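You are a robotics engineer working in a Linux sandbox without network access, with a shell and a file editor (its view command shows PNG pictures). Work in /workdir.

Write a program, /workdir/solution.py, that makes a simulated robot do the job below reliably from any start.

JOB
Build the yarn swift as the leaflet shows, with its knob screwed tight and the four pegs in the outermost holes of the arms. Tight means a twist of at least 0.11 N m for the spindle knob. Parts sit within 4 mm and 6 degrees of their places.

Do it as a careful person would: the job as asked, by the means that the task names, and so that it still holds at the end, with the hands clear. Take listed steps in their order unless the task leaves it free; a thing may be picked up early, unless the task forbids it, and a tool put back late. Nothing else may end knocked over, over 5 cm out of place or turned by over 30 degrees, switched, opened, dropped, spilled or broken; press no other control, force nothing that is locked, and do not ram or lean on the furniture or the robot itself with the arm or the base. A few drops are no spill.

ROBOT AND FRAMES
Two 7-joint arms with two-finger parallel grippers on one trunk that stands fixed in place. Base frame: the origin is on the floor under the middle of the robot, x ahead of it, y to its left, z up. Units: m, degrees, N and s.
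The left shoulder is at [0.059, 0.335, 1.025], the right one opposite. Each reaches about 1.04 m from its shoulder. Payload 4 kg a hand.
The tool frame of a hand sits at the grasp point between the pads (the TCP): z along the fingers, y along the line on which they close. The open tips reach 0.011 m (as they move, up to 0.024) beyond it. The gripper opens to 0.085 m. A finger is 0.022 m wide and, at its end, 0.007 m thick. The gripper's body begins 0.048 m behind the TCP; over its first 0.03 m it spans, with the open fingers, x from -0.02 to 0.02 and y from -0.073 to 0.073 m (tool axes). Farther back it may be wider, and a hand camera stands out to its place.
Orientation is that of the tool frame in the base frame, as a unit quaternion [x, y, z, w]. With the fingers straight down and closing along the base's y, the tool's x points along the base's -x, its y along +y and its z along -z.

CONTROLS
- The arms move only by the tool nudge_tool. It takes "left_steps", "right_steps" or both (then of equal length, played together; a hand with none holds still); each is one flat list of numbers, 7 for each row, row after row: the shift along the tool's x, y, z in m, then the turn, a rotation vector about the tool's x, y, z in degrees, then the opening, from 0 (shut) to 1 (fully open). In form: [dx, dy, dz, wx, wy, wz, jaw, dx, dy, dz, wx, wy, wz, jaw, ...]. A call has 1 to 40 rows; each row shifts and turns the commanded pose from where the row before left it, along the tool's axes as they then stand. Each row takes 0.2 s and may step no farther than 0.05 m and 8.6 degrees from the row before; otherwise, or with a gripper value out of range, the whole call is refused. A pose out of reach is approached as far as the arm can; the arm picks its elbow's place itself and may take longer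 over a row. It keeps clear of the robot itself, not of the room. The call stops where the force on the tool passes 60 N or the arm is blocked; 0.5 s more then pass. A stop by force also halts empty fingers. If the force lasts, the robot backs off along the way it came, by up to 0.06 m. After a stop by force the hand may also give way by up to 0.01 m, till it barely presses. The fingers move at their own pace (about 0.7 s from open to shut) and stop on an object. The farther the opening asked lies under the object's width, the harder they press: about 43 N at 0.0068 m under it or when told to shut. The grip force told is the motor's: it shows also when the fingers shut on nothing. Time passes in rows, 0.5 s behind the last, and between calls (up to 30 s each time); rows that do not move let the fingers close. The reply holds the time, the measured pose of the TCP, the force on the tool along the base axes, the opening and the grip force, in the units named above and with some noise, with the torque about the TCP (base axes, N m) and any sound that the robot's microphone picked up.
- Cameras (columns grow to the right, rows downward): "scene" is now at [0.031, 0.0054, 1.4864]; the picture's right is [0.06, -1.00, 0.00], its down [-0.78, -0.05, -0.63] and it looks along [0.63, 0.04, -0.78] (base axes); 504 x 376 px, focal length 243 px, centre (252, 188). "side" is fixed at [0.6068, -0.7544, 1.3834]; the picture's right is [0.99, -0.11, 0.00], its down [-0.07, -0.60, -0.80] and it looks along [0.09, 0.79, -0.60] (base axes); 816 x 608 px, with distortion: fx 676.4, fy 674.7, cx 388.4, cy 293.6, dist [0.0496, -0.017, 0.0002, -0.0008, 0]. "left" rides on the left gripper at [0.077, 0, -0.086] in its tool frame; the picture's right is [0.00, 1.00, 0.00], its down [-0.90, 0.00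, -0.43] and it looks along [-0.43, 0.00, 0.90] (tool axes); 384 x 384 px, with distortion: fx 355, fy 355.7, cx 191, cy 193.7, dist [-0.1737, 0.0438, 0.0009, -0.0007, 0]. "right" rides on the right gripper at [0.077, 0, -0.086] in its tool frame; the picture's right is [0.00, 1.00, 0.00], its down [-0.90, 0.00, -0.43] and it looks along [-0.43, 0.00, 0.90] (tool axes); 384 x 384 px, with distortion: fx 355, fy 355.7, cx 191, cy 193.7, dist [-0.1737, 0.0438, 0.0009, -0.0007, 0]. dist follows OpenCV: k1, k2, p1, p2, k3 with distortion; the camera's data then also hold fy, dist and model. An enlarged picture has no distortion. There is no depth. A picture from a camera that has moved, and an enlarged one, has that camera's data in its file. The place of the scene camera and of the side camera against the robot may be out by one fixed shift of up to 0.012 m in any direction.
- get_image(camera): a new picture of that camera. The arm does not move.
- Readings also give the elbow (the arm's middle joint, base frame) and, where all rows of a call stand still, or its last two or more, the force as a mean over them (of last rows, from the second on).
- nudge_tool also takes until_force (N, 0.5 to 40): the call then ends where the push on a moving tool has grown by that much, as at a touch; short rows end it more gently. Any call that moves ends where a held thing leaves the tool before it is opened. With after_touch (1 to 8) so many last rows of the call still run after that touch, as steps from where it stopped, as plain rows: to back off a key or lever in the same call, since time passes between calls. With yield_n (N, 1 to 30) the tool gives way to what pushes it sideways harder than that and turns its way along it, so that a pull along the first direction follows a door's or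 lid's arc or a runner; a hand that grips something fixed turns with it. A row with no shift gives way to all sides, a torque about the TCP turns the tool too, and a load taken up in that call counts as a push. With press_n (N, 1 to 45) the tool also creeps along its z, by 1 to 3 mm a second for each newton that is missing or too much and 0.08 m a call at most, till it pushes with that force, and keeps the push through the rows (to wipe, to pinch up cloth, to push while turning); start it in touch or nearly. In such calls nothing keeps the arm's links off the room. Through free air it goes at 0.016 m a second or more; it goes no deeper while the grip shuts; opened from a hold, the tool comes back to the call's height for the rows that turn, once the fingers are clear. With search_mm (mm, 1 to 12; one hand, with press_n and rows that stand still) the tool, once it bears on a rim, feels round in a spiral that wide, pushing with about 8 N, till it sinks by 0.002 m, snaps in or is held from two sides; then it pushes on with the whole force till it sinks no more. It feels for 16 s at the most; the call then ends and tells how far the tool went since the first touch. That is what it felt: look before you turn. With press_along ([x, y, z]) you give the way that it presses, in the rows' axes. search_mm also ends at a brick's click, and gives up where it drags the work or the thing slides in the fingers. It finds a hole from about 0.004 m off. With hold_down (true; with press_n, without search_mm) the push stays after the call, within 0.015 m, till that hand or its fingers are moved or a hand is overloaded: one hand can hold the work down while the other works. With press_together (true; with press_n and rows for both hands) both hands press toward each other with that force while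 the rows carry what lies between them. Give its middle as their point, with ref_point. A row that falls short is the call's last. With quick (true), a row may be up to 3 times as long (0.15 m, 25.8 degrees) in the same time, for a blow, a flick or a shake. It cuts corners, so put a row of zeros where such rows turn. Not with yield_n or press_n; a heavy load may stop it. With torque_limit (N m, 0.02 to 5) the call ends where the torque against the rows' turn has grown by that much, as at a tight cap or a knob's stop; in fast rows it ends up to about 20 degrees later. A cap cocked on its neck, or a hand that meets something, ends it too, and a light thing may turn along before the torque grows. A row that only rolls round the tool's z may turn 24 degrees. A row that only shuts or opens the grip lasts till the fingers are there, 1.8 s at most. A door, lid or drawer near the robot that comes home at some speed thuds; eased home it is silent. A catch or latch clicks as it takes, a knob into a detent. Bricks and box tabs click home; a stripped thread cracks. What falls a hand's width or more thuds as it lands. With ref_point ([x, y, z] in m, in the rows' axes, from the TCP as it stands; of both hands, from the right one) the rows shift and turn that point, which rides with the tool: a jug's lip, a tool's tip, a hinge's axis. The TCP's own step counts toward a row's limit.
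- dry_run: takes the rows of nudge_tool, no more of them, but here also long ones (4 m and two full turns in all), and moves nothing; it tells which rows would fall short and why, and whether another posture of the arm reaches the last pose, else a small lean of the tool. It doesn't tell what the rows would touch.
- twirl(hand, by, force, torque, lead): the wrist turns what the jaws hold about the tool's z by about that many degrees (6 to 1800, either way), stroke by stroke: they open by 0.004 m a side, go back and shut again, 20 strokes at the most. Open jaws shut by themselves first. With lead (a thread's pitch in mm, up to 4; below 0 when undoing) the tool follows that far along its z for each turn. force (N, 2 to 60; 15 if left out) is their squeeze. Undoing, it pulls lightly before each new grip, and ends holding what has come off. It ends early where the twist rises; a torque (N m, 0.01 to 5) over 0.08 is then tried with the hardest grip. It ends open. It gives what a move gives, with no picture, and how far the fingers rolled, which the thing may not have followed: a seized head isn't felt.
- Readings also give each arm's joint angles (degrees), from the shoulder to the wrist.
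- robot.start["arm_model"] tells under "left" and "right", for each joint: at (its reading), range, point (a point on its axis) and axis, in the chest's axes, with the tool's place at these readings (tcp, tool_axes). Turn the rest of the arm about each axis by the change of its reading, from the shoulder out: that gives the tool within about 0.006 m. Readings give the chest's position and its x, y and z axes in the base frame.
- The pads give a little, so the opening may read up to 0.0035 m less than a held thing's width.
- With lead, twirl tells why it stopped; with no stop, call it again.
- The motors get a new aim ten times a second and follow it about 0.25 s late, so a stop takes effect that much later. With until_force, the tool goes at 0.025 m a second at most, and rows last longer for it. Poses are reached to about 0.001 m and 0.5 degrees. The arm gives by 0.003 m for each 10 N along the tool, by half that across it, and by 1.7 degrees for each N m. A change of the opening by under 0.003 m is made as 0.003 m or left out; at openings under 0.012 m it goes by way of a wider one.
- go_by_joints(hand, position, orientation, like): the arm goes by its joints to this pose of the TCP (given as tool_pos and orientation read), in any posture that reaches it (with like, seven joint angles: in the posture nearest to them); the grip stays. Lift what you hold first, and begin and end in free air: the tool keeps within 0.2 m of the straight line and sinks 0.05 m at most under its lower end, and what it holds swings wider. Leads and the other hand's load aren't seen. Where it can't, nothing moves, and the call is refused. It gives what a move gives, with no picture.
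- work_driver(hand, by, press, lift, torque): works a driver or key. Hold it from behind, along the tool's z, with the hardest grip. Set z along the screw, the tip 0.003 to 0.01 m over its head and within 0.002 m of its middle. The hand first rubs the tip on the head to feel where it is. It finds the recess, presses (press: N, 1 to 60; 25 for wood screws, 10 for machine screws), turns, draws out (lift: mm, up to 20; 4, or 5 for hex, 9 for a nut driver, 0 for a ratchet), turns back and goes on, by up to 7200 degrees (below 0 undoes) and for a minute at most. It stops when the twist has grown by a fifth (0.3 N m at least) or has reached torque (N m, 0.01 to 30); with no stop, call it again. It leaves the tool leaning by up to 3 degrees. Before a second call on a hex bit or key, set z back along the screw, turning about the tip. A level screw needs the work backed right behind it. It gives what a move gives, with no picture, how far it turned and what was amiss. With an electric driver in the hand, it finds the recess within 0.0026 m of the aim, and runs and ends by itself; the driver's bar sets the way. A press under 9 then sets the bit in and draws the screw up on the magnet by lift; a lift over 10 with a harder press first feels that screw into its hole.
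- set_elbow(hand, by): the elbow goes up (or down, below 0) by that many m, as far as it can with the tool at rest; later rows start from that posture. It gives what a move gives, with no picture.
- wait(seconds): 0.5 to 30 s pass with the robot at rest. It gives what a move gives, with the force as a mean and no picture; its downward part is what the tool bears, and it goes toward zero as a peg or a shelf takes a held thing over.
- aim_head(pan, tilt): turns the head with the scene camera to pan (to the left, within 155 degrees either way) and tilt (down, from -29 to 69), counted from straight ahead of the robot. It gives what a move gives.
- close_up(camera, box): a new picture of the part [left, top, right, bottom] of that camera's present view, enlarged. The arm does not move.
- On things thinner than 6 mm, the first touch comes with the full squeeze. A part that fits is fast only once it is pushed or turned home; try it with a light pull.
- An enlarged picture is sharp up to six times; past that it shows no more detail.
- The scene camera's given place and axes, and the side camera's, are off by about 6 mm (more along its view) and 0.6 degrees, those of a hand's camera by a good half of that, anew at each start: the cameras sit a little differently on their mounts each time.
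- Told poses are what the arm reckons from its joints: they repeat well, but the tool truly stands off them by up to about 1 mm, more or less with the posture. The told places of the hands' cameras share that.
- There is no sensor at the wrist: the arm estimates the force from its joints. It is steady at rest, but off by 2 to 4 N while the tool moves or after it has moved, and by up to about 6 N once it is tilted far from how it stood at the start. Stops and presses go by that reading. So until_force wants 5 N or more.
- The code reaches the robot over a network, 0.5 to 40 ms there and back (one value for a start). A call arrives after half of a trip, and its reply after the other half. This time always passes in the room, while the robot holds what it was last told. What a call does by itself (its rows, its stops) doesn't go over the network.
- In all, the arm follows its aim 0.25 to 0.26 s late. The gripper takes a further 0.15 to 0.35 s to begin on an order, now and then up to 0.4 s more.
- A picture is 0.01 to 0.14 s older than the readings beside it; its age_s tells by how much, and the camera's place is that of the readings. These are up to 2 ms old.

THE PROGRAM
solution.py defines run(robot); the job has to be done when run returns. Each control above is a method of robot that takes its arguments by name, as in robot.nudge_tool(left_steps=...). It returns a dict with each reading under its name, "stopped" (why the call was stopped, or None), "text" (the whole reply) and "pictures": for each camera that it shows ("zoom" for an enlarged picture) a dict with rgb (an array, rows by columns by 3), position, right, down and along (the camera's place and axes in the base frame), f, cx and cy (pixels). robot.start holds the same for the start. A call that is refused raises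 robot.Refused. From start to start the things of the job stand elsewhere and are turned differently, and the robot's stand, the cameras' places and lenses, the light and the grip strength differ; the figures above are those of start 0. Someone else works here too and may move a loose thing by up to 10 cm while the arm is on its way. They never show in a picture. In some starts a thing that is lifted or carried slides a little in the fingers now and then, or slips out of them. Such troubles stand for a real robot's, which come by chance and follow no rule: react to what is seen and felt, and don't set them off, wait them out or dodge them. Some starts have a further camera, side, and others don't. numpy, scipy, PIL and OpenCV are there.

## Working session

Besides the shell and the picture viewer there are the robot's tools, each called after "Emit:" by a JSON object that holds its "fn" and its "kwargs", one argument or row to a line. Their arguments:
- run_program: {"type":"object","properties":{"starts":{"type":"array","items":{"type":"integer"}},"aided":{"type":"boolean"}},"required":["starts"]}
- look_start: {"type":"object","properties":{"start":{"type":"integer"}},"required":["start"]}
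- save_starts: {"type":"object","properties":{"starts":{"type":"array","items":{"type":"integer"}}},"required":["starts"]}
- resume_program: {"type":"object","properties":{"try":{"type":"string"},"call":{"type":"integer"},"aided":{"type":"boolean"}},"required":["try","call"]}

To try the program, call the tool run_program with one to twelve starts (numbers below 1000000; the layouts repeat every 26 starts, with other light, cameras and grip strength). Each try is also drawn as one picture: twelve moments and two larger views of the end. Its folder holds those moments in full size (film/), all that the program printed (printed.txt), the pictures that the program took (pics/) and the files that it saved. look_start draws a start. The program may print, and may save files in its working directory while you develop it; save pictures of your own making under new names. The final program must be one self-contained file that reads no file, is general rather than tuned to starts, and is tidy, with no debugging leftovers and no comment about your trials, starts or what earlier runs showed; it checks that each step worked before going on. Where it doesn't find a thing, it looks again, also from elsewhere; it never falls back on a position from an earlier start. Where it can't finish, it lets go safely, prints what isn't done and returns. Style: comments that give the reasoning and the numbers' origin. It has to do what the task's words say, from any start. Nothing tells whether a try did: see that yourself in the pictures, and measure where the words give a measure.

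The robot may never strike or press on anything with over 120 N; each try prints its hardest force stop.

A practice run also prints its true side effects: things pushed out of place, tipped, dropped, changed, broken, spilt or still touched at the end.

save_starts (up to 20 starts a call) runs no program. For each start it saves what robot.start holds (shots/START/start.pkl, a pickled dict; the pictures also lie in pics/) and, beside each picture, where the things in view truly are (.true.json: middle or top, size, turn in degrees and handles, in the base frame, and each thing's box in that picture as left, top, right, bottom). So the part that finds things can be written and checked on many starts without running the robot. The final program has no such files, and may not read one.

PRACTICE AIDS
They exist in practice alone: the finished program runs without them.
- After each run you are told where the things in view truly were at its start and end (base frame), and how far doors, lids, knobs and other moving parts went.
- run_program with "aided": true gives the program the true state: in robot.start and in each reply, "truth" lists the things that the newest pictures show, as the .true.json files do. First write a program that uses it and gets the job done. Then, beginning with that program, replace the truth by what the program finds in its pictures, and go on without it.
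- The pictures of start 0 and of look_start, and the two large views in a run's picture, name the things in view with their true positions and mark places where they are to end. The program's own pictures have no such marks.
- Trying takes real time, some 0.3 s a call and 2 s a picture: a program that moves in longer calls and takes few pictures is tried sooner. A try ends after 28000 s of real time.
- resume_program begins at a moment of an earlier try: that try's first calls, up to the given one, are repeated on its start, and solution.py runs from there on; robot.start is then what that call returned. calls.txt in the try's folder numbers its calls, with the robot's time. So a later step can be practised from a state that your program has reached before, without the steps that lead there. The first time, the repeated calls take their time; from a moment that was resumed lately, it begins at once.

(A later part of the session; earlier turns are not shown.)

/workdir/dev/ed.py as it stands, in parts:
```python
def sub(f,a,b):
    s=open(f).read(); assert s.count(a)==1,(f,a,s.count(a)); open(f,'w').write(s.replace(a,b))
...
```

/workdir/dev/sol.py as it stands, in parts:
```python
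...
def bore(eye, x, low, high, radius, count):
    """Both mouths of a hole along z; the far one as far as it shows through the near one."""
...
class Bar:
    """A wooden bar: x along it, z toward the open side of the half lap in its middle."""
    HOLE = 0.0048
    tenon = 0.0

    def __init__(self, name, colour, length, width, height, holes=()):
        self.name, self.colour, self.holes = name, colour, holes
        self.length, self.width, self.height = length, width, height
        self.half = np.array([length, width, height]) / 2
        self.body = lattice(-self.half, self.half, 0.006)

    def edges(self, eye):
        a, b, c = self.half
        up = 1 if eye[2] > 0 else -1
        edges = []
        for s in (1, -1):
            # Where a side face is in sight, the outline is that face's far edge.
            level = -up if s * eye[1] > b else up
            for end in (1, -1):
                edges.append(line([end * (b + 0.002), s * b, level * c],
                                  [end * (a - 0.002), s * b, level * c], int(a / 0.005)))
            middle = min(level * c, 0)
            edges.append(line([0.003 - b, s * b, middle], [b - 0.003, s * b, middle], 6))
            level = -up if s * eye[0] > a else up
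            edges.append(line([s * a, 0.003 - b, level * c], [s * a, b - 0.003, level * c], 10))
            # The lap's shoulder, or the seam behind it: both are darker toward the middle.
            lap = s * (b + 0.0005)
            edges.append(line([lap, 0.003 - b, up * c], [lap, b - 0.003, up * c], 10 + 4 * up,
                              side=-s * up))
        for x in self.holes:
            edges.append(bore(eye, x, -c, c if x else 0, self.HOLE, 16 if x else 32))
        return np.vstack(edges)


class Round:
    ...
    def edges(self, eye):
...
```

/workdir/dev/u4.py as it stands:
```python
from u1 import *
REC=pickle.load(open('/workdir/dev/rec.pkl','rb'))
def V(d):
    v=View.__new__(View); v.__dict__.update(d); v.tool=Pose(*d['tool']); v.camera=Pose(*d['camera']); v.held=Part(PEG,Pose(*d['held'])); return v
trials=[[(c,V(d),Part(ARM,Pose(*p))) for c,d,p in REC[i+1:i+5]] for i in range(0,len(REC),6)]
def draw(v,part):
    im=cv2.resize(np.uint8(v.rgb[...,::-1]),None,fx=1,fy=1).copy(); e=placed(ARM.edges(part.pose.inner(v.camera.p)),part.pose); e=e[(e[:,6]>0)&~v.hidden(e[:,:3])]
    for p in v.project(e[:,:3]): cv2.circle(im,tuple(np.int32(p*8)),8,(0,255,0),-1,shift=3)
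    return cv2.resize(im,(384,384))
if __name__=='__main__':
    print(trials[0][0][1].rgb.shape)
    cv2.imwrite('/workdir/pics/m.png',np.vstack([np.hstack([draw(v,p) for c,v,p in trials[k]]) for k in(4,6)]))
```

```bash
cd /workdir; cat src/e_handler.py
```

```text
# --------------------------------------------------------------------------------- handling

# How each kind may be gripped, earlier entries preferred: the lean of the fingers against the part's
# axis, how far its middle is ahead of the TCP, and how far the fingertips stay over its underside.
# With a lean near 25 the camera looks straight down on the part's hole, and the spindle can rise
# in front of the gripper's body. Bars are held as near to their lap as the crossing bar allows,
# since 0.5 N m turns them between the pads. The lean of -40 takes a part that has fallen over:
# the hand then leans by 50 degrees, which just keeps the wrist off the table.
GRIPS = {FOOT: [((25, 15, 33), (0.055,), (0.008,))],
         CROSS: [((22, 14), (0.043, 0.06), (0.004, 0.012))],
         ARM: [((22, 14), (0.04, 0.055), (0.003, 0.008))],
         SPACER: [((30, 22, 38), (0.006,), (0.012,)), ((-40,), (-0.012,), (0.004,))],
         WASHER: [((30, 20, 12), (0.005,), (-0.003, 0.001)), ((-25,), (-0.005,), (-0.003,))],
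         KNOB: [((22, 30, 10, 40), (0.006,), (0.008,)), ((-40,), (-0.012,), (0.003,))],
         PEG: [((22, 28, 34), (0.006,), (0.043,)), ((-40,), (-0.0175,), (0.035, 0.02))]}
# Grips that only serve to bring a part out into the open, or to lay it another way.
MOVING_GRIPS = {FOOT: [((20, 5), (0.09, -0.06), (0.008,))],
                CROSS: [((20, 5), (0.0, -0.05, 0.1, -0.1), (0.004, 0.012))],
                ARM: [((20, 5), (0.0, -0.05, 0.11, -0.11, 0.145), (0.003, 0.008))],
                SPACER: [((10, 45, -10), (0.003,), (0.012, 0.018)), ((80,), (0.012,), (0.004,))],
                WASHER: [((0, 40), (0.0,), (0.001,))],
                KNOB: [((80, 130), (0.014,), (0.0,)), ((-80, -130), (-0.014,), (0.0,))],
                PEG: [((90, 70), (0.02,), (0.02, 0.045)), ((-90, -70), (-0.02,), (0.02, 0.045))]}
# Grips for turning a built-in arm, between the knob and the outermost peg.
STEERING_GRIPS = [((10, 22, 0), (0.08, -0.08, 0.095, -0.095), (0.003,))]
STUCK = 0.04    # a part as near as this to its seat has got stuck on its way there
ELBOW_UP = (0, 20, 0, 100, 0, 35, 0)    # joint angles that leave room to both sides of the working pose


def symmetries(part):
    """A part's pose with its y axis level, in all turns about its own axis that the fingers can use."""
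    axis, pose = part.pose.R[:, 2], part.pose
    if isinstance(part.kind, Round):
        pose = Pose(pose.p, turn(bearing(axis + 1e-6 * X) * Z) @ turn(np.degrees(np.arccos(axis[2].clip(-1, 1))) * Y))
    step = 15 if isinstance(part.kind, Round) and part.tilt < 45 else 180
    return [pose * Pose(0 * Z, turn(angle * Z)) for angle in range(0, 360, step)]


def grips(part, choices):
    """The tool poses at which a part may be gripped, each with its cost."""
    kind = part.kind
    for rank, choice in enumerate(choices):
        for (i, lean), (j, ahead), (k, toe) in itertools.product(*map(enumerate, choice)):
            axes = tool_axes(0, lean)
            height = toe - kind.half[2] - lowest(Pose(0 * Z, axes), finger_boxes(kind.width)[::3])
            grip = Pose(0 * Z, turn(180 * part.flipped * X)) * Pose([-ahead, 0, height], axes)
            for pose in symmetries(part):
                yield 3 * rank + 0.5 * i + 0.5 * j + 1.5 * k, pose * grip


def placings(held, seat):
    """The tool poses that put a held part on its seat."""
    pose = held.pose
    if isinstance(held.kind, Round):    # its y axis is taken to be the line on which the fingers close
        axis = pose.R[:, 2]
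        ahead = unit(np.cross(Y, axis))
        pose = Pose(pose.p, np.column_stack([ahead, np.cross(axis, ahead), axis]))
    return [turned * pose.inverse() for turned in symmetries(Part(held.kind, seat))]


def best_placing(hand, held, seat, things):
    """The easiest of them that leaves the hand room to let go, if any. The last 4 mm a part may drop."""
    gripper = gripper_boxes(held.kind.width, held.kind.width + LET_GO)
    for strain, tool in sorted(((hand.strain(tool), tool) for tool in placings(held, seat)), key=lambda o: o[0]):
        over = tool.shifted(0.004 * Z)
        if strain < np.inf and lowest(over, gripper) > TABLE and clearance(over, gripper, things) > 0.0005:
            return tool
    return None


def approach(hand, seat):
    """The one of them that the hand is turned to."""
    return max(placings(hand.held, seat), key=lambda tool: np.trace(tool.R.T @ hand.aim.R))


class Handler:
    """Finds loose parts, picks them up and puts them down."""

    def __init__(self, robot):
        self.hands = [Hand(robot, 'left'), Hand(robot, 'right')]
        self.table = Table()

    def get_ready(self):
        for hand in self.hands:
            hand.swing(Pose([0.62, hand.side * 0.3, TABLE + 0.26], tool_axes(0, 25)), ELBOW_UP)
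        for hand in self.hands:
            for aside in (0, -0.15, 0.1):    # another background helps where the pads don't stand out
                hand.move(hand.home.shifted(aside * hand.side * Y))
                if hand.calibrate():
                    break
        self.survey([(0.64, y) for y in (0.38, 0.12, -0.1, -0.36)])
        self.table.note_rack()

    def travel(self, hand, goal):
        """Up, across and down again, 15 mm clear of everything but no higher: a part that slips out
        should not fall far. Where something is in the way down, the hand stays over it."""
        def clear(tool, margin):
            return (clearance(tool, gripper, things) > margin and lowest(tool, gripper) > TABLE + margin
                    and (not hand.held or clearance(tool * hand.held.pose, load, things) > margin))

        things = self.table.obstacles()
        gripper = gripper_boxes(hand.opening)
        if hand.held:
            kind = hand.held.kind
            load = np.array([[-kind.half - kind.tenon * Z, kind.half]])
        while not clear(goal, 0.008):
            goal = goal.shifted(0.005 * Z)
        for height in max(hand.aim.p[2], goal.p[2]) + np.arange(0, 0.2, 0.01):
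            a, b = (Pose([*pose.p[:2], height], pose.R) for pose in (hand.aim, goal))
            count = int(norm(a.p - b.p) / 0.02 + norm(turn_vector(a.R.T @ b.R)) / 8) + 2
            if all(clear(blend(a, b, share), 0.015) for share in np.linspace(0, 1, count)):
                break
        if not hand.exact:
            hand.move(a)
            hand.swing(a, hand.joints)
        # A pause at each corner, as the arm follows 0.25 s late. Parts are carried at 0.1 m/s.
        hand.move(a, a, b, b, goal, step=0.02 if hand.held else 0.035)

    def make_way(self, hand=None):
        """Gets the other hands out of this one's way."""
        for other in self.hands:
            if other is not hand and norm(other.aim.p - other.home.p) > 0.01:
                self.travel(other, other.home)

    def hand_for(self, spot):
        hand = self.hands[0] if spot[1] > MIDDLE[1] + 0.07 else self.hands[1]
        self.make_way(hand)
        return hand

    def overlook(self, spot):
        """Looks straight down on a spot from 0.4 m, which takes in 0.24 m all round."""
        hand = self.hand_for(spot)
        self.travel(hand, Pose([np.clip(spot[0] - 0.034, 0.55, 0.68), spot[1], TABLE + 0.29], hand.home.R))
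        hand.grip(WIDEST)
        return hand, hand.look()

    def survey(self, spots, sought=None):
        for spot in spots:
            hand, view = self.overlook(spot)
            self.table.take_stock(view, hand.look, sought)
            hand.white = view.white

    def locate(self, kind, flipped, choice):
        """A loose part of the given kind, freshly seen from above. Near ones come first, so that the
        hand, which leans back, has nothing behind it."""
        def known(trust):
            parts = sorted((part for part in self.table.loose if part.kind is kind and part.trust > trust
                            and part.flipped == flipped), key=lambda part: part.pose.p[0])
            return parts and parts[choice % len(parts)]

        for x, ys in ((0, ()), (0.66, (0.36, 0.12, -0.1, -0.33)), (0.58, (-0.5, -0.22, 0.02, 0.25, 0.52))):
            self.survey([(x, y) for y in ys], kind)
            if part := known(0.5) or known(0):
                # A bar's notch shows best from a little to its side.
                side = part.pose.R[:, 1] * np.sign((MIDDLE - 0.1 * X - part.pose.p) @ part.pose.R[:, 1])
                self.survey([part.pose.p + 0.09 * side * isinstance(kind, Bar)], kind)
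            if part := known(0.5):
                return part
        raise Trouble('it is nowhere to be seen')

    def plan(self, part, seat, choices, hands, things):
        """The best way to grip a part among other things such that it can be put on its seat: the hand,
        its poses for taking and for placing the part, and its opening."""
        kind = part.kind
        here, there = (things[norm(things - pose.p) < 0.3] for pose in (part.pose, seat))
        floor = min(part.points[:, 2].min(), TABLE + BOARD)
        options = []
        for (cost, tool), hand in itertools.product(grips(part, choices), hands):
            if hand.strain(tool) == np.inf or lowest(tool, gripper_boxes(kind.width)) < floor + 0.0005:
                continue
            rooms = {spare: clearance(tool, gripper_boxes(kind.width, kind.width + spare), here)
                     for spare in (0.02, 0.013, 0.007)}
            if max(rooms.values()) < 0.001:
                continue
            if place := best_placing(hand, Part(kind, tool.inverse() * part.pose), seat, there):
                cost += hand.strain(tool) + hand.strain(place)
                options += [(cost + 3 * max(1 - room / 0.008, 0) + 0.6 * narrow, hand, tool, place, spare)
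                            for narrow, (spare, room) in enumerate(rooms.items()) if room > 0.001]
        for _, hand, tool, place, spare in sorted(options, key=lambda option: option[0])[:30]:
            if hand.can_reach(tool.shifted(0.08 * Z), tool, tool.shifted(0.08 * Z),
                              place.shifted(0.04 * Z), place):
                return hand, tool, place, kind.width + spare
        return None

    def descend(self, hand, tool):
        """Lowers the empty fingers to a pose. What they meet counts as in the way from then on; if that
        is at the very end, as on the edge of a board, they may still get at the part."""
        if hand.feel(tool):
            return
        self.table.felt += [Part(UNSEEN, hand.pose * Pose([0, s * (hand.opening + UNSEEN.width) / 2,
                                                           reach(hand.opening)])) for s in (1, -1)]
        if hand.pose.p[2] - tool.p[2] > BOARD:
            raise Trouble('the fingers met something on their way down')
        hand.rise(0.001)

    def grasp(self, part, seat, choices):
        """Closes a hand on a part. Returns the hand, the part as last seen and the hand's pose at the
        seat, or None if no grip fits.

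        Someone may move the part while the hand is on its way. So it is looked at from the side, from
        just above, and once more between the open fingers, and has to be found in the same place.
        """
        def look_again(*earlier):
            view = hand.look(part.points)
            found = refit([view, *earlier], part, [0.003, 0.003, 0.005]) if earlier else part
            again = fit_part([view], found, [0.002, 0.002, 0.0005], 0.5)
            if again.trust < 0.5 or norm(again.pose.p - found.pose.p) > 0.003:
                raise Trouble('it is no longer where it was')
            return found.levelled()

        def above(by):
            """Straight over the grip, with the fingertips that far over the part."""
            return tool.shifted((part.points[:, 2].max() + by - lowest(tool, finger_boxes(0.03))) * Z)

        things = self.table.obstacles(but=part)
        if not (plan := self.plan(part, seat, choices, self.hands, things)):
            return None
        hand, tool, *_ = plan
        self.make_way(hand)
        side = unit(tool.R[:, 1] * (X + Y))
        self.travel(hand, above(0.04).shifted(0.04 * side * np.sign((hand.shoulder - tool.p) @ side)))
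        first = hand.look(part.points)
        self.travel(hand, above(0.02))
        part = look_again(first)
        if not (plan := self.plan(part, seat, choices, [hand], things)):
            return None
        _, tool, place, opening = plan
        hand.grip(opening)
        self.travel(hand, above(0.02))
        self.descend(hand, tool)
        look_again()
        hand.grip(0)
        if abs(hand.opening - part.kind.width) > 0.003:
            raise Trouble('the fingers did not close on it')
        return hand, part, place

    def pick(self, part, seat, choices):
        """Takes a loose part and carries it over its seat. Returns the hand, or None if no grip fits."""
        if not (grasp := self.grasp(part, seat, choices)):
            return None
        self.table.loose.remove(part)
        hand, part, place = grasp
        held = hand.pose.inverse() * part.pose
        hand.held = Part(part.kind, held.shifted(-held.p[1] * Y))    # the pads have centred it
        if norm(part.pose.p - seat.p) < STUCK:
            hand.back_out()
        hand.rise(0.04)
        hand.check_hold()
        self.travel(hand, place.shifted(0.03 * Z))
        return hand

    def put_down(self, hand, seat):
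        """Sets the part that a hand holds over its seat on the table, and lets go."""
        hand.check_hold(insist=False)
        tool = approach(hand, seat)
        hand.move(tool.shifted(0.015 * Z))
        hand.feel(tool.shifted(-0.001 * Z), step=0.003)
        part = Part(hand.held.kind, hand.pose * hand.held.pose).levelled()
        hand.release()
        self.table.loose.append(part)
        hand.rise(0.05)
        return part

    def free_seats(self, part):
        """Poses in the open, 60 mm apart, where a part can rest with room for the fingers. Near ones and
        the handier ways of lying come first."""
        kind, upright = part.kind, turn(180 * part.flipped * X)
        lying = [turn(yaw * Z) @ turn(-90 * Y) for yaw in (0, 45, -45, 90, -90)]    # the top toward the robot
        rests = {PEG: [*lying, upright], KNOB: [upright, *lying], SPACER: [upright, *lying],
                 WASHER: [upright]}.get(kind, [upright, turn(90 * Z) @ upright])
        seats = []
        for rank, axes in enumerate(rests):
            body = kind.body @ axes.T
            corner = abs(body).max(0) * (X + Y) + [0.015, 0.015, 0]
            spots = self.table.free_spots(lattice(-corner, corner, 0.01), 0.1, but=part)
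            while len(spots):
                seats.append((norm(spots[0] - part.pose.p) + 0.04 * rank,
                              Pose(spots[0] - body[:, 2].min() * Z, axes)))
                spots = spots[norm(spots - spots[0]) > 0.06]
        return [seat for _, seat in sorted(seats, key=lambda option: option[0])]

    def fetch(self, part, seat):
        """Brings a part over its seat, by way of a free spot if no one grip will do."""
        kind = part.kind
        for _ in range(3):
            if hand := self.pick(part, seat, GRIPS[kind]):
                return hand
            things, any_grip = self.table.obstacles(but=part), GRIPS[kind] + MOVING_GRIPS[kind]
            for aside in self.free_seats(part):
                if (self.plan(part, aside, any_grip, self.hands, things)
                        and self.plan(Part(kind, aside), seat, GRIPS[kind], self.hands, things)
                        and (hand := self.pick(part, aside, any_grip))):
                    part = self.put_down(hand, aside)
                    break
            else:
                self.make_room(part)
                raise Trouble('the fingers had no room to grip it')
        raise Trouble('it cannot be brought to its place')

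    def turn_arms(self, angle):
        """Turns the swift's arms, which spin freely, by leading one of them round. The one that points
        most toward the robot keeps the wrist in the middle of its range."""
        centre = self.table.built[0].pose.p
        for arm in sorted(self.table.arms, key=lambda arm: abs(wrap(arm.yaw + angle / 2, 180))):
            if grasp := self.grasp(arm, arm.pose, STEERING_GRIPS):
                hand, found, _ = grasp
                begin, hub = hand.aim, centre + (found.pose.p - centre) * (X + Y)
                self.table.move_swift(hub - centre, angle, LOWER_ARM)
                hand.move(*[begin.turned(turn(share * Z), hub)
                            for share in np.linspace(0, angle, int(abs(angle) / 2) + 2)])
                hand.grip(ARM.width + LET_GO)
                hand.rise(0.05)
                return
        raise Trouble('the fingers have no room to turn the arms')

    def make_room(self, part):
        """Turns the swift's arms away from over a part."""
        if arms := self.table.arms:
            way, gap = part.pose.p - arms[0].pose.p, 180 / len(arms)
            angle = wrap(bearing(way) + gap / 2 - arms[0].yaw, gap)
            if norm(way[:2]) < ARM.half[0] + 0.08 and abs(angle) > 8:
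                self.turn_arms(angle)

    def free_hands(self):
        """After trouble: what a hand still holds goes to a free spot, and the hands go up."""
        for hand in self.hands:
            if hand.held:
                things = self.table.obstacles()
                for seat in self.free_seats(Part(hand.held.kind, hand.pose * hand.held.pose)):
                    place = best_placing(hand, hand.held, seat, things)
                    if place and hand.can_reach(hand.aim.shifted(0.08 * Z), place.shifted(0.08 * Z), place):
                        self.travel(hand, place.shifted(0.03 * Z))
                        self.put_down(hand, seat)
                        break
                else:
                    raise Trouble('there is no room to put it down')
            elif hand.jaw == 0:
                hand.grip(hand.opening + LET_GO)
            if hand.aim.p[2] < TABLE + 0.2:
                hand.rise(TABLE + 0.2 - hand.aim.p[2])
```

```bash
cd /workdir; cat src/f_builder.py; cat dev/dbg.py dev/drop.py dev/mk.sh dev/build.sh
```

```text
# --------------------------------------------------------------------------------- building

# What goes on the spindle, as the leaflet shows it: the kind, whether its notch looks down, its turn
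# against the spindle foot, and the height of its middle over the foot's middle. The knob's is that
# at which its thread begins to take.
STACK = [(CROSS, True, 90, 0.0), (SPACER, False, 0, 0.027), (WASHER, False, 0, 0.045),
         (ARM, False, 45, 0.057), (ARM, True, 135, 0.057), (WASHER, False, 0, 0.069),
         (KNOB, False, 0, 0.092)]
KNOB_HOME = 0.084    # the knob's height once it bears on the washer
TWIST = 0.16    # N m: well over the 0.11 asked for, and well under the 0.3 that turns the feet on the table
OUTERMOST = 0.155    # from an arm's middle to its last hole


class Builder(Handler):
    """Puts the parts together."""

    def sight_target(self, hand, seat, target, point):
        """Holds the part level over its seat, and measures the target (the spindle's tip, or an arm by
        the hole at the given point) from two sides. Returns the target and the views of the hold."""
        kind = hand.held.kind
        tool = approach(hand, Pose([*seat.p[:2], point[2] + kind.half[2] + kind.tenon + 0.018], seat.R))
        side = unit(tool.R[:, 1] * (X + Y))
        # A bar hides the target unless it is held aside, a turned part unless it is drawn back.
        back, aside = (0, 0.036) if isinstance(kind, Bar) else (0.035, 0.022)
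        views, holds = [], []
        for way in (1, -1):
            self.travel(hand, tool.shifted(way * aside * side - back * unit(tool.R[:, 2] * (X + Y))))
            views.append(hand.look(point, 0.012 if target.kind is Tip else 0.035))
            holds.append(hand.check_hold(*holds))
        found = fit_part(views, target, [0.003, 0.003, 0.001], [0.05, 0.5, 1], target.pose.R, point)
        if found.trust < 0.5:
            raise Trouble('the swift is no longer where it was')
        return found, holds

    def enter(self, hand, seat, mouth, arm=None):
        """Lowers the held part onto the spindle's tip, or into an arm's hole, at the point mouth. The
        hand can only stand on the millimetre grid: where the part catches, it tries the next point."""
        kind = hand.held.kind
        under = kind.half[2] + kind.tenon
        nose = 0 * Z if seat.R[2, 2] < 0 else -under * Z    # under a notch, the hole starts halfway
        for attempt in range(6):
            over = Pose(mouth + (under + 0.005) * Z, seat.R)
            if isinstance(kind, Bar):
                axes = approach(hand, over).R
            else:
                axes = between((hand.pose * hand.held.pose).R[:, 2], Z) @ hand.pose.R
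            hand.move(Pose(over.p - axes @ hand.held.pose.p, axes))
            ideal = mouth - hand.pose.R @ hand.held.pose.outer(nose)
            grid = ideal.round(3) + lattice([-0.001, -0.001, 0], [0.001, 0.001, 0], 0.001)
            aim = Pose(grid[np.argsort(norm(grid - ideal))[attempt]], hand.aim.R)
            hand.move(Pose([*aim.p[:2], hand.aim.p[2]], aim.R))
            hand.feel(aim.shifted(-(0.011 if arm else 0.007) * Z), step=0.002)
            hand.check_hold(insist=False)
            level = mouth[2] - 0.003
            if arm:    # under a peg that misses, an arm rocks by up to 4 degrees with no force to speak of
                rocked = fit_part([hand.look(mouth, 0.035)], arm, 0.0005, [0.05, 4, 0.5], arm.pose.R)
                level = rocked.pose.outer(arm.pose.inner(mouth))[2] - 0.0055
            if (hand.pose * hand.held.pose).outer(nose)[2] < level:
                return
            hand.back_out()
        raise Trouble('it does not go in')

    def sink(self, hand, height):
        """Lowers the held part till its middle is at the given height, and lets go. Half laps have only
        0.3 mm of play, less than the arm's steps: they catch at the corners and again halfway down."""
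        def left():
            return (hand.pose * hand.held.pose).p[2] - height

        hand.feel(Pose([*hand.aim.p[:2], hand.pose.p[2] - left()], hand.aim.R), step=0.003)
        for _ in range(5):
            hand.check_hold(insist=False)    # on its seat, a part hardly stands out from its like
            if left() < 0.0025:
                hand.release()
                hand.rise(0.05)
                return
            if hand.held.kind is PEG:    # the search would push hard enough to tip the swift
                break
            hand.search()
        hand.back_out()
        raise Trouble('it does not go down to its seat')

    def inspect(self, part):
        """Measures a part of the swift from two sides, with the camera 0.19 m over the swift's top.
        It may have stuck further up. A fit where the part's colour is missing gets no trust."""
        hand = self.hand_for(part.pose.p)
        top = max(other.points[:, 2].max() for other in [part] + self.table.built[:1])
        place = [*part.pose.p[:2], top] - hand.home.R @ hand.mount.outer(0.19 * Z)
        views = []
        for way in (1, -1):
            self.travel(hand, Pose(place + way * 0.025 * Y, hand.home.R))
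            views.append(hand.look(part.points))
        found = refit(views, part)
        if found.trust < 0.6:
            higher = refit(views, Part(part.kind, part.pose.shifted(0.012 * Z)), [0.003, 0.003, 0.01])
            found = higher if higher.trust > found.trust + 0.15 else found
        whole = hand.look()
        whole.white = hand.white
        found.trust *= whole.coloured(found) > 0.4
        return found

    def confirm(self, kind, seat):
        """Whether a part of this kind is on the seat. If it is there but not home, it counts as loose.

        A part that is level and at its height has to be on the spindle or in its hole, which fix its
        place to a millimetre. If it is seen up to 10 mm aside, it is the swift that has slid or spun.
        """
        table, expected = self.table, Part(kind, seat)
        table.fixtures.append(expected)
        try:
            found = self.inspect(expected)
        finally:
            table.fixtures.remove(expected)
        if found.trust < 0.45:
            return False
        table.loose = [other for other in table.loose if norm(other.pose.p - found.pose.p) > 0.02]
        off = found.pose.p - seat.p
        if norm(off[:2]) > 0.01 or abs(off[2]) > 0.004 or found.tilt > 6:
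            table.loose.append(found.levelled())
            return False
        table.built.append(expected)
        if kind is PEG:
            table.spin_arms(seat.p, found.pose.p)
        else:
            angle = wrap(found.yaw - expected.yaw, 180) if isinstance(kind, Bar) else 0
            table.move_swift(off * (X + Y), angle, LOWER_ARM if kind is ARM else 0)
        return True

    def install(self, kind, seat, put, attempt):
        """Fetches a part, has put(hand) take it to the pose that seat() gives, and checks it there."""
        if attempt and self.confirm(kind, seat()):    # even a part that slipped out may have found its place
            return
        stuck = [part for part in self.table.loose if part.kind is kind and norm(part.pose.p - seat().p) < STUCK]
        part = stuck[0] if stuck and attempt % 2 else self.locate(kind, seat().R[2, 2] < 0, attempt // 2)
        put(self.fetch(part, seat()))
        if not self.confirm(kind, seat()):
            raise Trouble('it is not on its seat')

    def follow_swift(self):
        """Finds the swift anew from above, in case it has been pushed or its arms have spun."""
        built = self.table.built
        if not built:
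            return
        _, view = self.overlook(built[0].pose.p)
        for index, bar in enumerate(built):
            if bar.kind in (FOOT, ARM) and not bar.flipped:
                heights = bar.pose.p[2] + np.array([-0.5, 1]) * bar.kind.half[2]
                for centre, yaw in patches(view, bar.kind.colour, heights, bar.kind.length,
                                           bar.kind.width, range(0, 180, 2)):
                    shift = (centre - bar.pose.p) * (X + Y)
                    if norm(shift) < (0.11 if bar.kind is FOOT else 0.015):
                        angle = wrap(yaw - bar.yaw, 90)
                        guess = bar.pose.turned(turn(angle * Z), bar.pose.p).shifted(shift)
                        found = refit([view], Part(bar.kind, guess))
                        self.table.move_swift((found.pose.p - bar.pose.p) * (X + Y) * (index == 0),
                                              wrap(found.yaw - bar.yaw, 90), index)
                        break

    def set_foot(self, attempt):
        """Moves the spindle foot to where the whole swift has room, lying across the robot's front."""
        foot = self.locate(FOOT, False, attempt)
        bar = lattice([-0.135, -0.025, 0], [0.135, 0.025, 0], 0.01)
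        spots = self.table.free_spots(np.vstack([bar, bar[:, [1, 0, 2]]]), ARM.half[0] + 0.02, but=foot)
        if not len(spots):
            raise Trouble('there is no room on the table')
        seat = Pose(spots[0] + FOOT.half[2] * Z, turn(90 * Z))
        self.put_down(self.fetch(foot, seat), seat)
        if not self.confirm(FOOT, seat):
            raise Trouble('it is not where it was put')

    def stack(self, kind, flipped, angle, height, attempt):
        """Puts one part on the spindle."""
        foot, last = self.table.built[0], self.table.built[-1]

        def seat():
            # A bar with its notch down has to lie square to the bar before it, however that one lies.
            yaw = last.yaw + 90 if flipped else foot.yaw + angle
            return Pose(foot.pose.p + height * Z, turn(yaw * Z) @ turn(180 * flipped * X))

        def put(hand):
            expected = foot.pose.p + SPINDLE * Z
            tip, views = self.sight_target(hand, seat(), Part(Tip, Pose(expected)), expected)
            self.table.move_swift((tip.pose.p - expected) * (X + Y))
            if flipped:
                self.table.move_swift(0 * Z, wrap(refit(views, last, 0.001).yaw - last.yaw, 180), -1)
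            self.enter(hand, seat(), foot.pose.p + SPINDLE * Z)
            # The fingertips stand out 3 mm under a washer, so that slides the last of the way.
            self.sink(hand, seat().p[2] + (0.004 if kind is WASHER else 0.0005))

        self.install(kind, seat, put, attempt)

    def tighten(self, _):
        """Turns the knob down its 1.25 mm thread, a good six turns, until it is tight. The fingers stand
        upright for this, with their tips 8 mm over the knob's underside."""
        foot, knob = self.table.built[0], self.table.built[TOP]
        knob.pose = Pose(self.inspect(knob).pose.p)
        if not (grasp := self.grasp(knob, knob.pose, [((0,), (0.0,), (0.008,))])):
            raise Trouble('the fingers have no room to grip it')
        hand = grasp[0]
        for _ in range(5):
            hand.twirl(by=900, force=15, torque=TWIST, lead=1.25)
            if hand.stopped:
                break
        tight = 'torque asked for' in (hand.stopped or '')
        hand.grip(KNOB.width + LET_GO)
        hand.rise(0.05)
        knob.pose = Pose(foot.pose.p + KNOB_HOME * Z)
        found = self.inspect(knob)
        if not tight or found.trust < 0.45 or abs(found.pose.p[2] - knob.pose.p[2]) > 0.003:
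            raise Trouble('it is not yet tight')

    def square_arms(self):
        """Turns the arms back to where the leaflet shows them, halfway between the feet."""
        for _ in range(4):
            self.follow_swift()
            off = wrap(self.table.built[0].yaw + 45 - self.table.arms[0].yaw, 90)
            if abs(off) < 1.5:
                return
            self.turn_arms(off)
        raise Trouble('the arms are not halfway between the feet')

    def holes(self):
        """The outermost holes as (arm, end). Those far from the loose pegs come first, so that no peg
        stands in the way when the next is fetched."""
        rack = np.mean([part.pose.p for part in self.table.fixtures] or [MIDDLE], 0) + RACK.half[0] * X
        return sorted(itertools.product(self.table.arms, (1, -1)),
                      key=lambda hole: -norm(peg_seat(*hole).p - rack))

    def set_peg(self, arm, end, attempt):
        """Puts a peg into the outermost hole at one end of an arm."""
        def put(hand):
            mouth = peg_seat(arm, end).p - PEG.half[2] * Z
            found, _ = self.sight_target(hand, Pose(mouth), arm, mouth)
            hole = found.pose.outer(arm.pose.inner(mouth))
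            self.table.spin_arms(mouth, hole)
            self.enter(hand, Pose(hole), hole, found)
            self.sink(hand, hole[2] + PEG.half[2] + 0.001)

        self.install(PEG, lambda: peg_seat(arm, end), put, attempt)

    def empty_holes(self, _):
        """Squares the arms and looks at every peg that has been put in. Returns the holes that lack one."""
        self.square_arms()
        empty = []
        for hole in self.holes():
            seat = peg_seat(*hole)
            others = [part for part in self.table.built if norm(part.pose.p - seat.p) > 0.02]
            filled, self.table.built = len(others) < len(self.table.built), others
            if not (filled and self.confirm(PEG, seat)):
                empty.append(hole)
        return empty

    def persist(self, name, step):
        """Tries a step till it works. After trouble, it first looks where that happened, and at the swift."""
        self.table.felt = []
        for attempt in range(12):
            try:
                if attempt:
                    spots = [hand.pose.p for hand in self.hands if hand.pose.p[2] < TABLE + 0.25]
                    self.free_hands()
                    self.survey(spots)
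                    self.follow_swift()
                return step(attempt)
            except Trouble as trouble:
                print(f'{name}: {trouble}')
        raise Trouble(name)

    def set_pegs(self):
        for _ in range(4):
            if not (empty := self.persist('last look', self.empty_holes)):
                return
            for hole in empty:
                self.persist('peg', functools.partial(self.set_peg, *hole))
        raise Trouble('pegs')

    def build(self):
        self.persist('first look', lambda _: self.get_ready())
        self.persist(FOOT.name, self.set_foot)
        for layer in STACK:
            self.persist(layer[0].name, functools.partial(self.stack, *layer))
        self.persist('tightening', self.tighten)
        self.set_pegs()


def peg_seat(arm, end):
    return Pose(arm.pose.outer(end * OUTERMOST * X) + (ARM.half[2] + PEG.half[2]) * Z)


def run(robot):
    builder = Builder(robot)
    try:
        builder.build()
        print('The swift is built.')
    except Trouble as step:
        missing = [f'{count} x {kind.name}' for kind in KIT if (count := builder.table.wanted(kind))]
        print(f'Gave up at: {step}. Not built in: {", ".join(missing) or "nothing"}.')
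    for _ in range(3):
        try:
            builder.free_hands()
            builder.make_way()
            return
        except Trouble as trouble:
            print(f'leaving: {trouble}')


# ---- development only
import pickle as _pk, time as _time, traceback as _tb, os as _os
np.set_printoptions(precision=2,suppress=True,linewidth=170)
REPLAY=None; UPTO=0; STOP_AT_TROUBLE=False
class Logger:
    def __init__(s,robot,old=None,upto=0):
        s.robot=robot; s.Refused=getattr(robot,'Refused',ValueError); s.old=old; s.upto=upto
        s.start=old[0][2] if old else robot.start; s.log=[('start',{},s.start)]; s.truth=[]; s.clock=0; s.last=s.start
    def __getattr__(s,name):
        def call(**kw):
            n=len(s.log)
            if s.old and n<=s.upto:
                if n>=len(s.old): raise SystemExit('log ended')
                if s.old[n][0]!=name:
                    if name=='dry_run': return {'text':'every row is in reach'}
                    while s.old[n][0]=='dry_run': s.log.append(s.old[n]); n+=1
                    if s.old[n][0]!=name: raise SystemExit(f'replay differs at {n}: {name} for {s.old[n][0]}')
                packed=s.old[n][2]; r=dict(packed)
                if r.get('pictures'): r['pictures']={k:dict(v,rgb=cv2.imdecode(v['rgb'],1)) for k,v in r['pictures'].items()}
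            else:
                r=getattr(s.robot,name)(**kw); packed=dict(r)
                if r.get('pictures'): packed['pictures']={k:dict(v,rgb=cv2.imencode('.png',v['rgb'])[1]) for k,v in r['pictures'].items()}
            s.log.append((name,kw,packed)); s.clock=r.get('clock',s.clock)
            if 'left_force' in r: s.last=r
            if r.get('pictures') and 'truth' in r: t=r['truth']; s.truth=t['things'] if isinstance(t,dict) else t
            if r.get('stopped'): say('   stop:',r['stopped'][:70])
            if name=='dry_run' and 'every row' not in r['text']: say('   dry:',r['text'][:110])
            for k in r:
                if 'sound' in k or 'heard' in k: say('   SOUND',r[k]); _print(f'[{len(s.log)-1}] sound',r[k])
            return r
        return call
LG=None; DETAIL=[]
def say(*a):
    t=' '.join(str(x) for x in a); DETAIL.append(f'[{len(LG.log)-1} {LG.clock:.0f}s] {t}')
    if ECHO: _print(DETAIL[-1])
ECHO=False; _print=print
def print(*a):
    say('##',*a)
    if not ECHO: _print(f'[{len(LG.log)-1}]',*a)
_NAMES={FOOT:'spindle foot',CROSS:'cross foot',ARM:'swift arm',SPACER:'spindle spacer',WASHER:'nylon washer',KNOB:'spindle knob',PEG:'yarn peg',Tip:'spindle foot'}
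def versus(part,pose=None):
    pose=pose or part.pose; k=part.kind; ts=[t for t in LG.truth if t['name']==_NAMES[k]]; o=f"{getattr(k,'name','tip')} {np.round(pose.p*1000,1)} tilt {Part(k,pose).tilt:.1f} q {part.trust:.2f}"
    if isinstance(k,Bar): o+=f' yaw {Part(k,pose).yaw:.1f}'
    if ts:
        off=Z*{FOOT:-.037,PEG:.008,Tip:.049}.get(k,0); t=min(ts,key=lambda t:norm(t['centre']+off-pose.p))
        o+=f" | err {np.round((pose.p-t['centre']-off)*1000,1)} tilt {t['tilt']}"+(f" yaw {t['yaw']}" if isinstance(k,Bar) else '')
    return o
def after(cls,name,fn):
    f=getattr(cls,name)
    def g(*a,**k):
        r=f(*a,**k); fn(r,*a,**k); return r
    setattr(cls,name,g)
after(Hand,'check_hold',lambda r,h,*e,**k:say('  hold',versus(h.held,h.pose*h.held.pose),'in hand',h.held.pose.p*1000))
after(Hand,'feel',lambda r,h,g,**k:say('  feel',r,(h.pose.p-g.p.round(3))*1000,'F',LG.last[h.name+'_force']))
after(Hand,'calibrate',lambda r,h:say('  mount',r,(h.mount.p-CAMERA.p)*1000))
after(Hand,'twirl',lambda r,h,**k:say('  twirl',LG.last.get('fingers rolled'),h.pose.p*1000,h.opening))
after(Builder,'inspect',lambda r,*a:say('  inspect',versus(r)))
after(Builder,'sight_target',lambda r,*a:say('  target',versus(r[0])))
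after(Builder,'plan',lambda r,b,p,*a:(r or a[1] is GRIPS[p.kind] and p.trust<1) and say('  plan',versus(p),r and (r[0].name,round(float(bearing(np.cross(Z,r[1].R[:,1])))),round(float(np.degrees(np.arcsin(r[1].R[2,0])))),round(r[3],3),'->',round(float(bearing(np.cross(Z,r[2].R[:,1])))),round(float(np.degrees(np.arcsin(r[2].R[2,0])))))))
after(Builder,'put_down',lambda r,*a,**k:say('  put down',versus(r)))
after(Builder,'confirm',lambda r,b,k,s:say('== confirm',k.name,r))
after(Hand,'search',lambda r,h:say('  search',LG.last.get('the '+h.name+' tool went since the first touch')))
after(Builder,'follow_swift',lambda r,b:say('  swift',*[versus(p) for p in b.table.built if p.kind in(FOOT,ARM) and not p.flipped]))
after(Table,'take_stock',lambda r,b,*s:say('  stock',' '.join(f"{p.kind.name[:3]}{'v'*int(p.flipped)}{p.pose.p[0]*1000:.0f},{p.pose.p[1]*1000:.0f}"+(f"/{p.tilt:.0f}" if p.tilt>1 else '')+(f"({p.trust:.2f})" if p.trust<.75 else '') for p in b.loose)))
_run=run
def run(robot):
    global LG
    LG=Logger(robot,_pk.load(open(REPLAY,'rb')) if REPLAY else None,UPTO)
    try: _run(LG)
    except Exception: _print(_tb.format_exc()[-400:])
    finally:
        if robot is not None:
            _pk.dump(LG.log,open('log.pkl','wb')); open('detail.txt','w').write('\n'.join(DETAIL)+'\n')
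        _print('calls',len(LG.log),'clock',LG.clock,'cpu %.0f'%_time.process_time())
# snapshots of the state at each step, for resuming
_KINDS={k.name:k for k in (*KIT,RACK,UNSEEN)}; STATES=[]; RESUME=None
def _freeze(b):
    f=lambda ps:[(p.kind.name,p.pose.p,p.pose.R,p.trust) for p in ps]
    return dict(lists={n:f(getattr(b.table,n)) for n in('loose','built','fixtures')},bare=b.table.bare.copy(),hands=[(h.mount.p,h.mount.R,h.white,h.jaw) for h in b.hands])
_persist=Builder.persist; _count=[0]
def persist(b,name,step):
    k=_count[0]; _count[0]+=1
    if RESUME:
        run_,first=RESUME
        if k==0:
            st=_pk.load(open(f'/workdir/runs/{run_}/states.pkl','rb'))[first][2]; b._st=st
            for h,(p,R,w,j) in zip(b.hands,st['hands']): h.mount,h.white,h.jaw=Pose(p,R),w,j
            for n,ps in st['lists'].items(): setattr(b.table,n,[Part(_KINDS[k_],Pose(p,R),t) for k_,p,R,t in ps])
            b.table.bare=st['bare']
        if k<first: return None
    c=len(LG.log)-1
    while LG.log[c][0] in('close_up','dry_run'): c-=1
    STATES.append((name,c,_freeze(b))); say('>>>> step',k,name,'resume at',c)
    if LG.robot is not None: _pk.dump(STATES,open('states.pkl','wb'))
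    return _persist(b,name,step)
Builder.persist=persist
_Linit=Logger.__init__
def _init(s,robot,old=None,upto=0):
    _Linit(s,robot,old,upto)
    if RESUME and not old:
        st=dict(_pk.load(open(f'/workdir/runs/{RESUME[0]}/log.pkl','rb'))[0][2]); st.update({k:v for k,v in robot.start.items() if k!='pictures'})
        s.start=s.last=st; s.log=[('start',{},st)]
Logger.__init__=_init
after(Builder,'turn_arms',lambda r,b,a:say('  turned arms',round(a,1)))
_fp=fit_part
def fit_part(views,part,shift,tilt,*a,**k):
    r=_fp(views,part,shift,tilt,*a,**k)
    if part.kind is ARM and np.ndim(tilt) and list(tilt)==[0.05,4,0.5]: say('  rocked %.1f q %.2f'%(np.degrees(np.arcsin(r.pose.R[2,0])),r.trust))
    return r
# development only: drops parts on purpose while they are carried
DROP={}; SEED=0; LAST_STEP=99; _rng=None; _armed=[None]
_pick=Builder.pick
def pick(b,part,seat,choices):
    global _rng
    _rng=_rng or np.random.default_rng(SEED)
    plan=DROP.get(part.kind.name,[])
    _armed[0]=plan[0] if plan else None
    try: return _pick(b,part,seat,choices)
    finally: _armed[0]=None
Builder.pick=pick
_move=Hand.move
def move(h,*way,step=0.035,**o):
    if h.held and len(way)==5 and _armed[0] is not None:
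        share=_armed[0]; DROP[h.held.kind.name].pop(0); _armed[0]=None
        if share>0:
            rows=h.rows(way,step,7); k=max(1,int(share*len(rows)))
            rows=[(r[:6]+[0.0 if i<k else (h.held.kind.width+.008)/WIDEST],a) for i,(r,a) in enumerate(rows[:k+3])]
            for f in range(0,len(rows),40): h.call('nudge_tool',**h.steps(rows[f:f+40]))
            print('DROPPED at',rows[min(k,len(rows)-1)][1].p); h.exact=False
            h.read(h.call('nudge_tool',**h.steps([([0]*7,None)])))
            return
    return _move(h,*way,step=step,**o)
Hand.move=move
_persist2=Builder.persist
def persist(b,name,step):
    if _count[0]>LAST_STEP: raise Trouble('end of test')
    return _persist2(b,name,step)
Builder.persist=persist
_fetch=Builder.fetch
def fetch(b,part,seat):
    if part.tilt>8 or (part.kind is not PEG and part.pose.p[2]<0): print('  fetch',versus(part),'yaw %.0f'%bearing(part.pose.R[:,2]))
    return _fetch(b,part,seat)
Builder.fetch=fetch
#!/bin/bash
# mk.sh run step last_step 'DROP dict' [extra python]
cd /workdir; echo "RESUME=('$1',$2); LAST_STEP=$3; DROP=$4
$5" > dev/cfg.py; dev/build.sh dev/dbg.py dev/drop.py dev/cfg.py; python3 -c "import ast;ast.parse(open('solution.py').read())"
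#!/bin/bash
cd /workdir; cat src/[a-z]_*.py > dev/sol.py
if [ -n "$1" ]; then cat dev/sol.py "$@" > solution.py; else cp dev/sol.py solution.py; fi
```

```bash
cd /workdir; cat dev/u5.py; echo -----; cat dev/x3.py; echo ----; cat dev/ed.py; cat dev/d.sh; ls runs | tail -20
```

```text
from u4 import *
for tr in trials:
    a=tr[0][2]; local=np.array([.155*np.sign(a.pose.inner([.52,.08,.818])[0]),0,.009*np.sign(a.pose.R[2,2])])
    f=lambda v,p:fit_part([v],p,[.0007,.0007,.0003],[0.05,2,0.7],p.pose.R)
    a=f(tr[0][1],a); za=a.pose.outer(local)[2]
    print('%.1f:'%((za-.818)*1000),*['%5.1f(%.2f)'%(((b:=f(v,a)).pose.outer(local)[2]-za)*1000,b.trust) for c,v,p in tr[1:]])
-----
def enter(self, hand, seat, mouth, arm=None):
    kind=hand.held.kind; under=kind.half[2]+kind.tenon; nose=-under*Z
    radial=unit((mouth-self.table.built[0].pose.p)*(X+Y)); tang=np.cross(Z,radial)
    axes=between((hand.pose*hand.held.pose).R[:,2],Z)@hand.pose.R
    hand.move(Pose(mouth+(under+.005)*Z-axes@hand.held.pose.p,axes))
    local=arm.pose.inner(mouth)
    def see(arm):
        v=hand.look(arm.pose.outer(local),0.035); return fit_part([v],arm,[.0007,.0007,.0003],[0.05,2,0.7],arm.pose.R)
    for r,t in OFFS:
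        a=see(arm); hole=a.pose.outer(local); 
        if (r,t)==OFFS[0]: bias=hole-mouth
        hole=hole-bias; hole[2]=mouth[2]
        ideal=hole-hand.pose.R@hand.held.pose.outer(nose)
        aim=Pose((ideal+(r*radial+t*tang)/1000).round(3),hand.aim.R)
        hand.move(aim.shifted(.003*Z)); a=see(a); za=a.pose.outer(local); off=(hand.pose.p-ideal)*1000
        out=[]
        for d in(.002,.004,.006):
            hand.move(aim.shifted(-d*Z),step=.002); b=see(a); m=(b.pose.outer(local)-za)*1000
            out.append('%.1f,%.1f,%.1f(%.2f)'%(m@radial,m@tang,m[2],b.trust))
        tr=[x['centre'] for x in LG.truth if x['name']=='yarn peg' and x['centre'][2]>.83]
        _print('r %.1f t %.1f:'%(off@radial,off@tang),*out,[round(c[2]*1000) for c in tr])
        hand.move(aim.shifted(.005*Z),step=.002); arm=see(a)
    raise SystemExit
OFFS=[(0,0),(.7,0),(-.7,0),(1.4,0),(-1.4,0),(2.1,0),(-2.1,0),(3,0),(-3,0),(0,1.4),(0,-2.1),(0,3)]
Builder.enter=enter
_run3=run
def run(robot):
    try: _run3(robot)
    except SystemExit: pass
----
def sub(f,a,b):
    s=open(f).read(); assert s.count(a)==1,(f,a,s.count(a)); open(f,'w').write(s.replace(a,b))
def span(f,a,b,new):
    s=open(f).read(); assert s.count(a)==1,(f,a,s.count(a)); i=s.index(a); j=s.index(b,i+1) if b else len(s); open(f,'w').write(s[:i]+new+s[j:])
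A,B,C,D,E,F=['/workdir/src/'+n for n in ('a_parts.py','b_vision.py','c_hand.py','d_table.py','e_handler.py','f_builder.py')]
#!/bin/bash
# d.sh run from to [exclude-regex]
awk -F'[][ ]' -v a=$2 -v b=$3 '$2>=a && $2<=b' /workdir/runs/$1/detail.txt | grep -Ev "${4:-feel True}" | sed -E 's/ +/ /g; s/\[ /[/g; s/ \]/]/g; s/ [0-9]+s\]/]/' | cut -c1-${W:-165}
016_start0
017_start0
018_start0
019_start0
020_start0
020_start6
020_start9
021_start0
021_start11
021_start13
021_start18
021_start6
021_start9
022_start13
023_start13
024_start13
024_start18
024_start6
025_start18
026_start18
```

```bash
cd /workdir; PYTHONPATH=dev python3 - <<'E'
from ed import *
sub(A,"    HOLE = 0.0048\n","")
sub(A,"""        for x in self.holes:
            edges.append(bore(eye, x, -c, c if x else 0, self.HOLE, 16 if x else 32))
""","""        for x in self.holes:    # a peg's hole of 10 mm, or the spindle's of 9.4 mm in the lap
            edges.append(bore(eye, x, -c, c, 0.005, 16) if x else bore(eye, x, -c, 0, 0.0047, 32))
""")
E
dev/build.sh; cd dev; cat u4.py; python3 u5.py
```

```text
from u1 import *
REC=pickle.load(open('/workdir/dev/rec.pkl','rb'))
def V(d):
    v=View.__new__(View); v.__dict__.update(d); v.tool=Pose(*d['tool']); v.camera=Pose(*d['camera']); v.held=Part(PEG,Pose(*d['held'])); return v
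trials=[[(c,V(d),Part(ARM,Pose(*p))) for c,d,p in REC[i+1:i+5]] for i in range(0,len(REC),6)]
def draw(v,part):
    im=cv2.resize(np.uint8(v.rgb[...,::-1]),None,fx=1,fy=1).copy(); e=placed(ARM.edges(part.pose.inner(v.camera.p)),part.pose); e=e[(e[:,6]>0)&~v.hidden(e[:,:3])]
    for p in v.project(e[:,:3]): cv2.circle(im,tuple(np.int32(p*8)),8,(0,255,0),-1,shift=3)
    return cv2.resize(im,(384,384))
if __name__=='__main__':
    print(trials[0][0][1].rgb.shape)
    cv2.imwrite('/workdir/pics/m.png',np.vstack([np.hstack([draw(v,p) for c,v,p in trials[k]]) for k in(4,6)]))
0.3:   0.0(1.00)   0.1(1.00)   0.3(1.00)
0.3:  -0.7(1.00)  -1.3(1.00)  -0.8(1.00)
0.2:  -0.1(1.00)   0.1(1.00)   0.3(1.00)
0.2:  -2.1(1.00)  -3.0(1.00)  -5.1(0.97)
0.1:  -0.7(1.00)  -2.4(0.97)  -4.8(0.95)
0.1:  -1.3(1.00)  -4.0(1.00)  -6.0(0.95)
0.2:  -1.6(0.97)  -3.9(0.97)  -6.2(1.00)
-0.1:  -2.2(1.00)  -3.8(1.00)  -5.9(0.95)
0.3:  -2.2(0.97)  -4.2(1.00)  -6.5(1.00)
0.2:   0.2(1.00)   0.0(1.00)   0.4(0.97)
0.2:  -0.8(1.00)  -2.6(1.00)  -0.2(0.97)
0.4:  -2.1(1.00)  -4.5(0.95)  -5.8(0.95)
```

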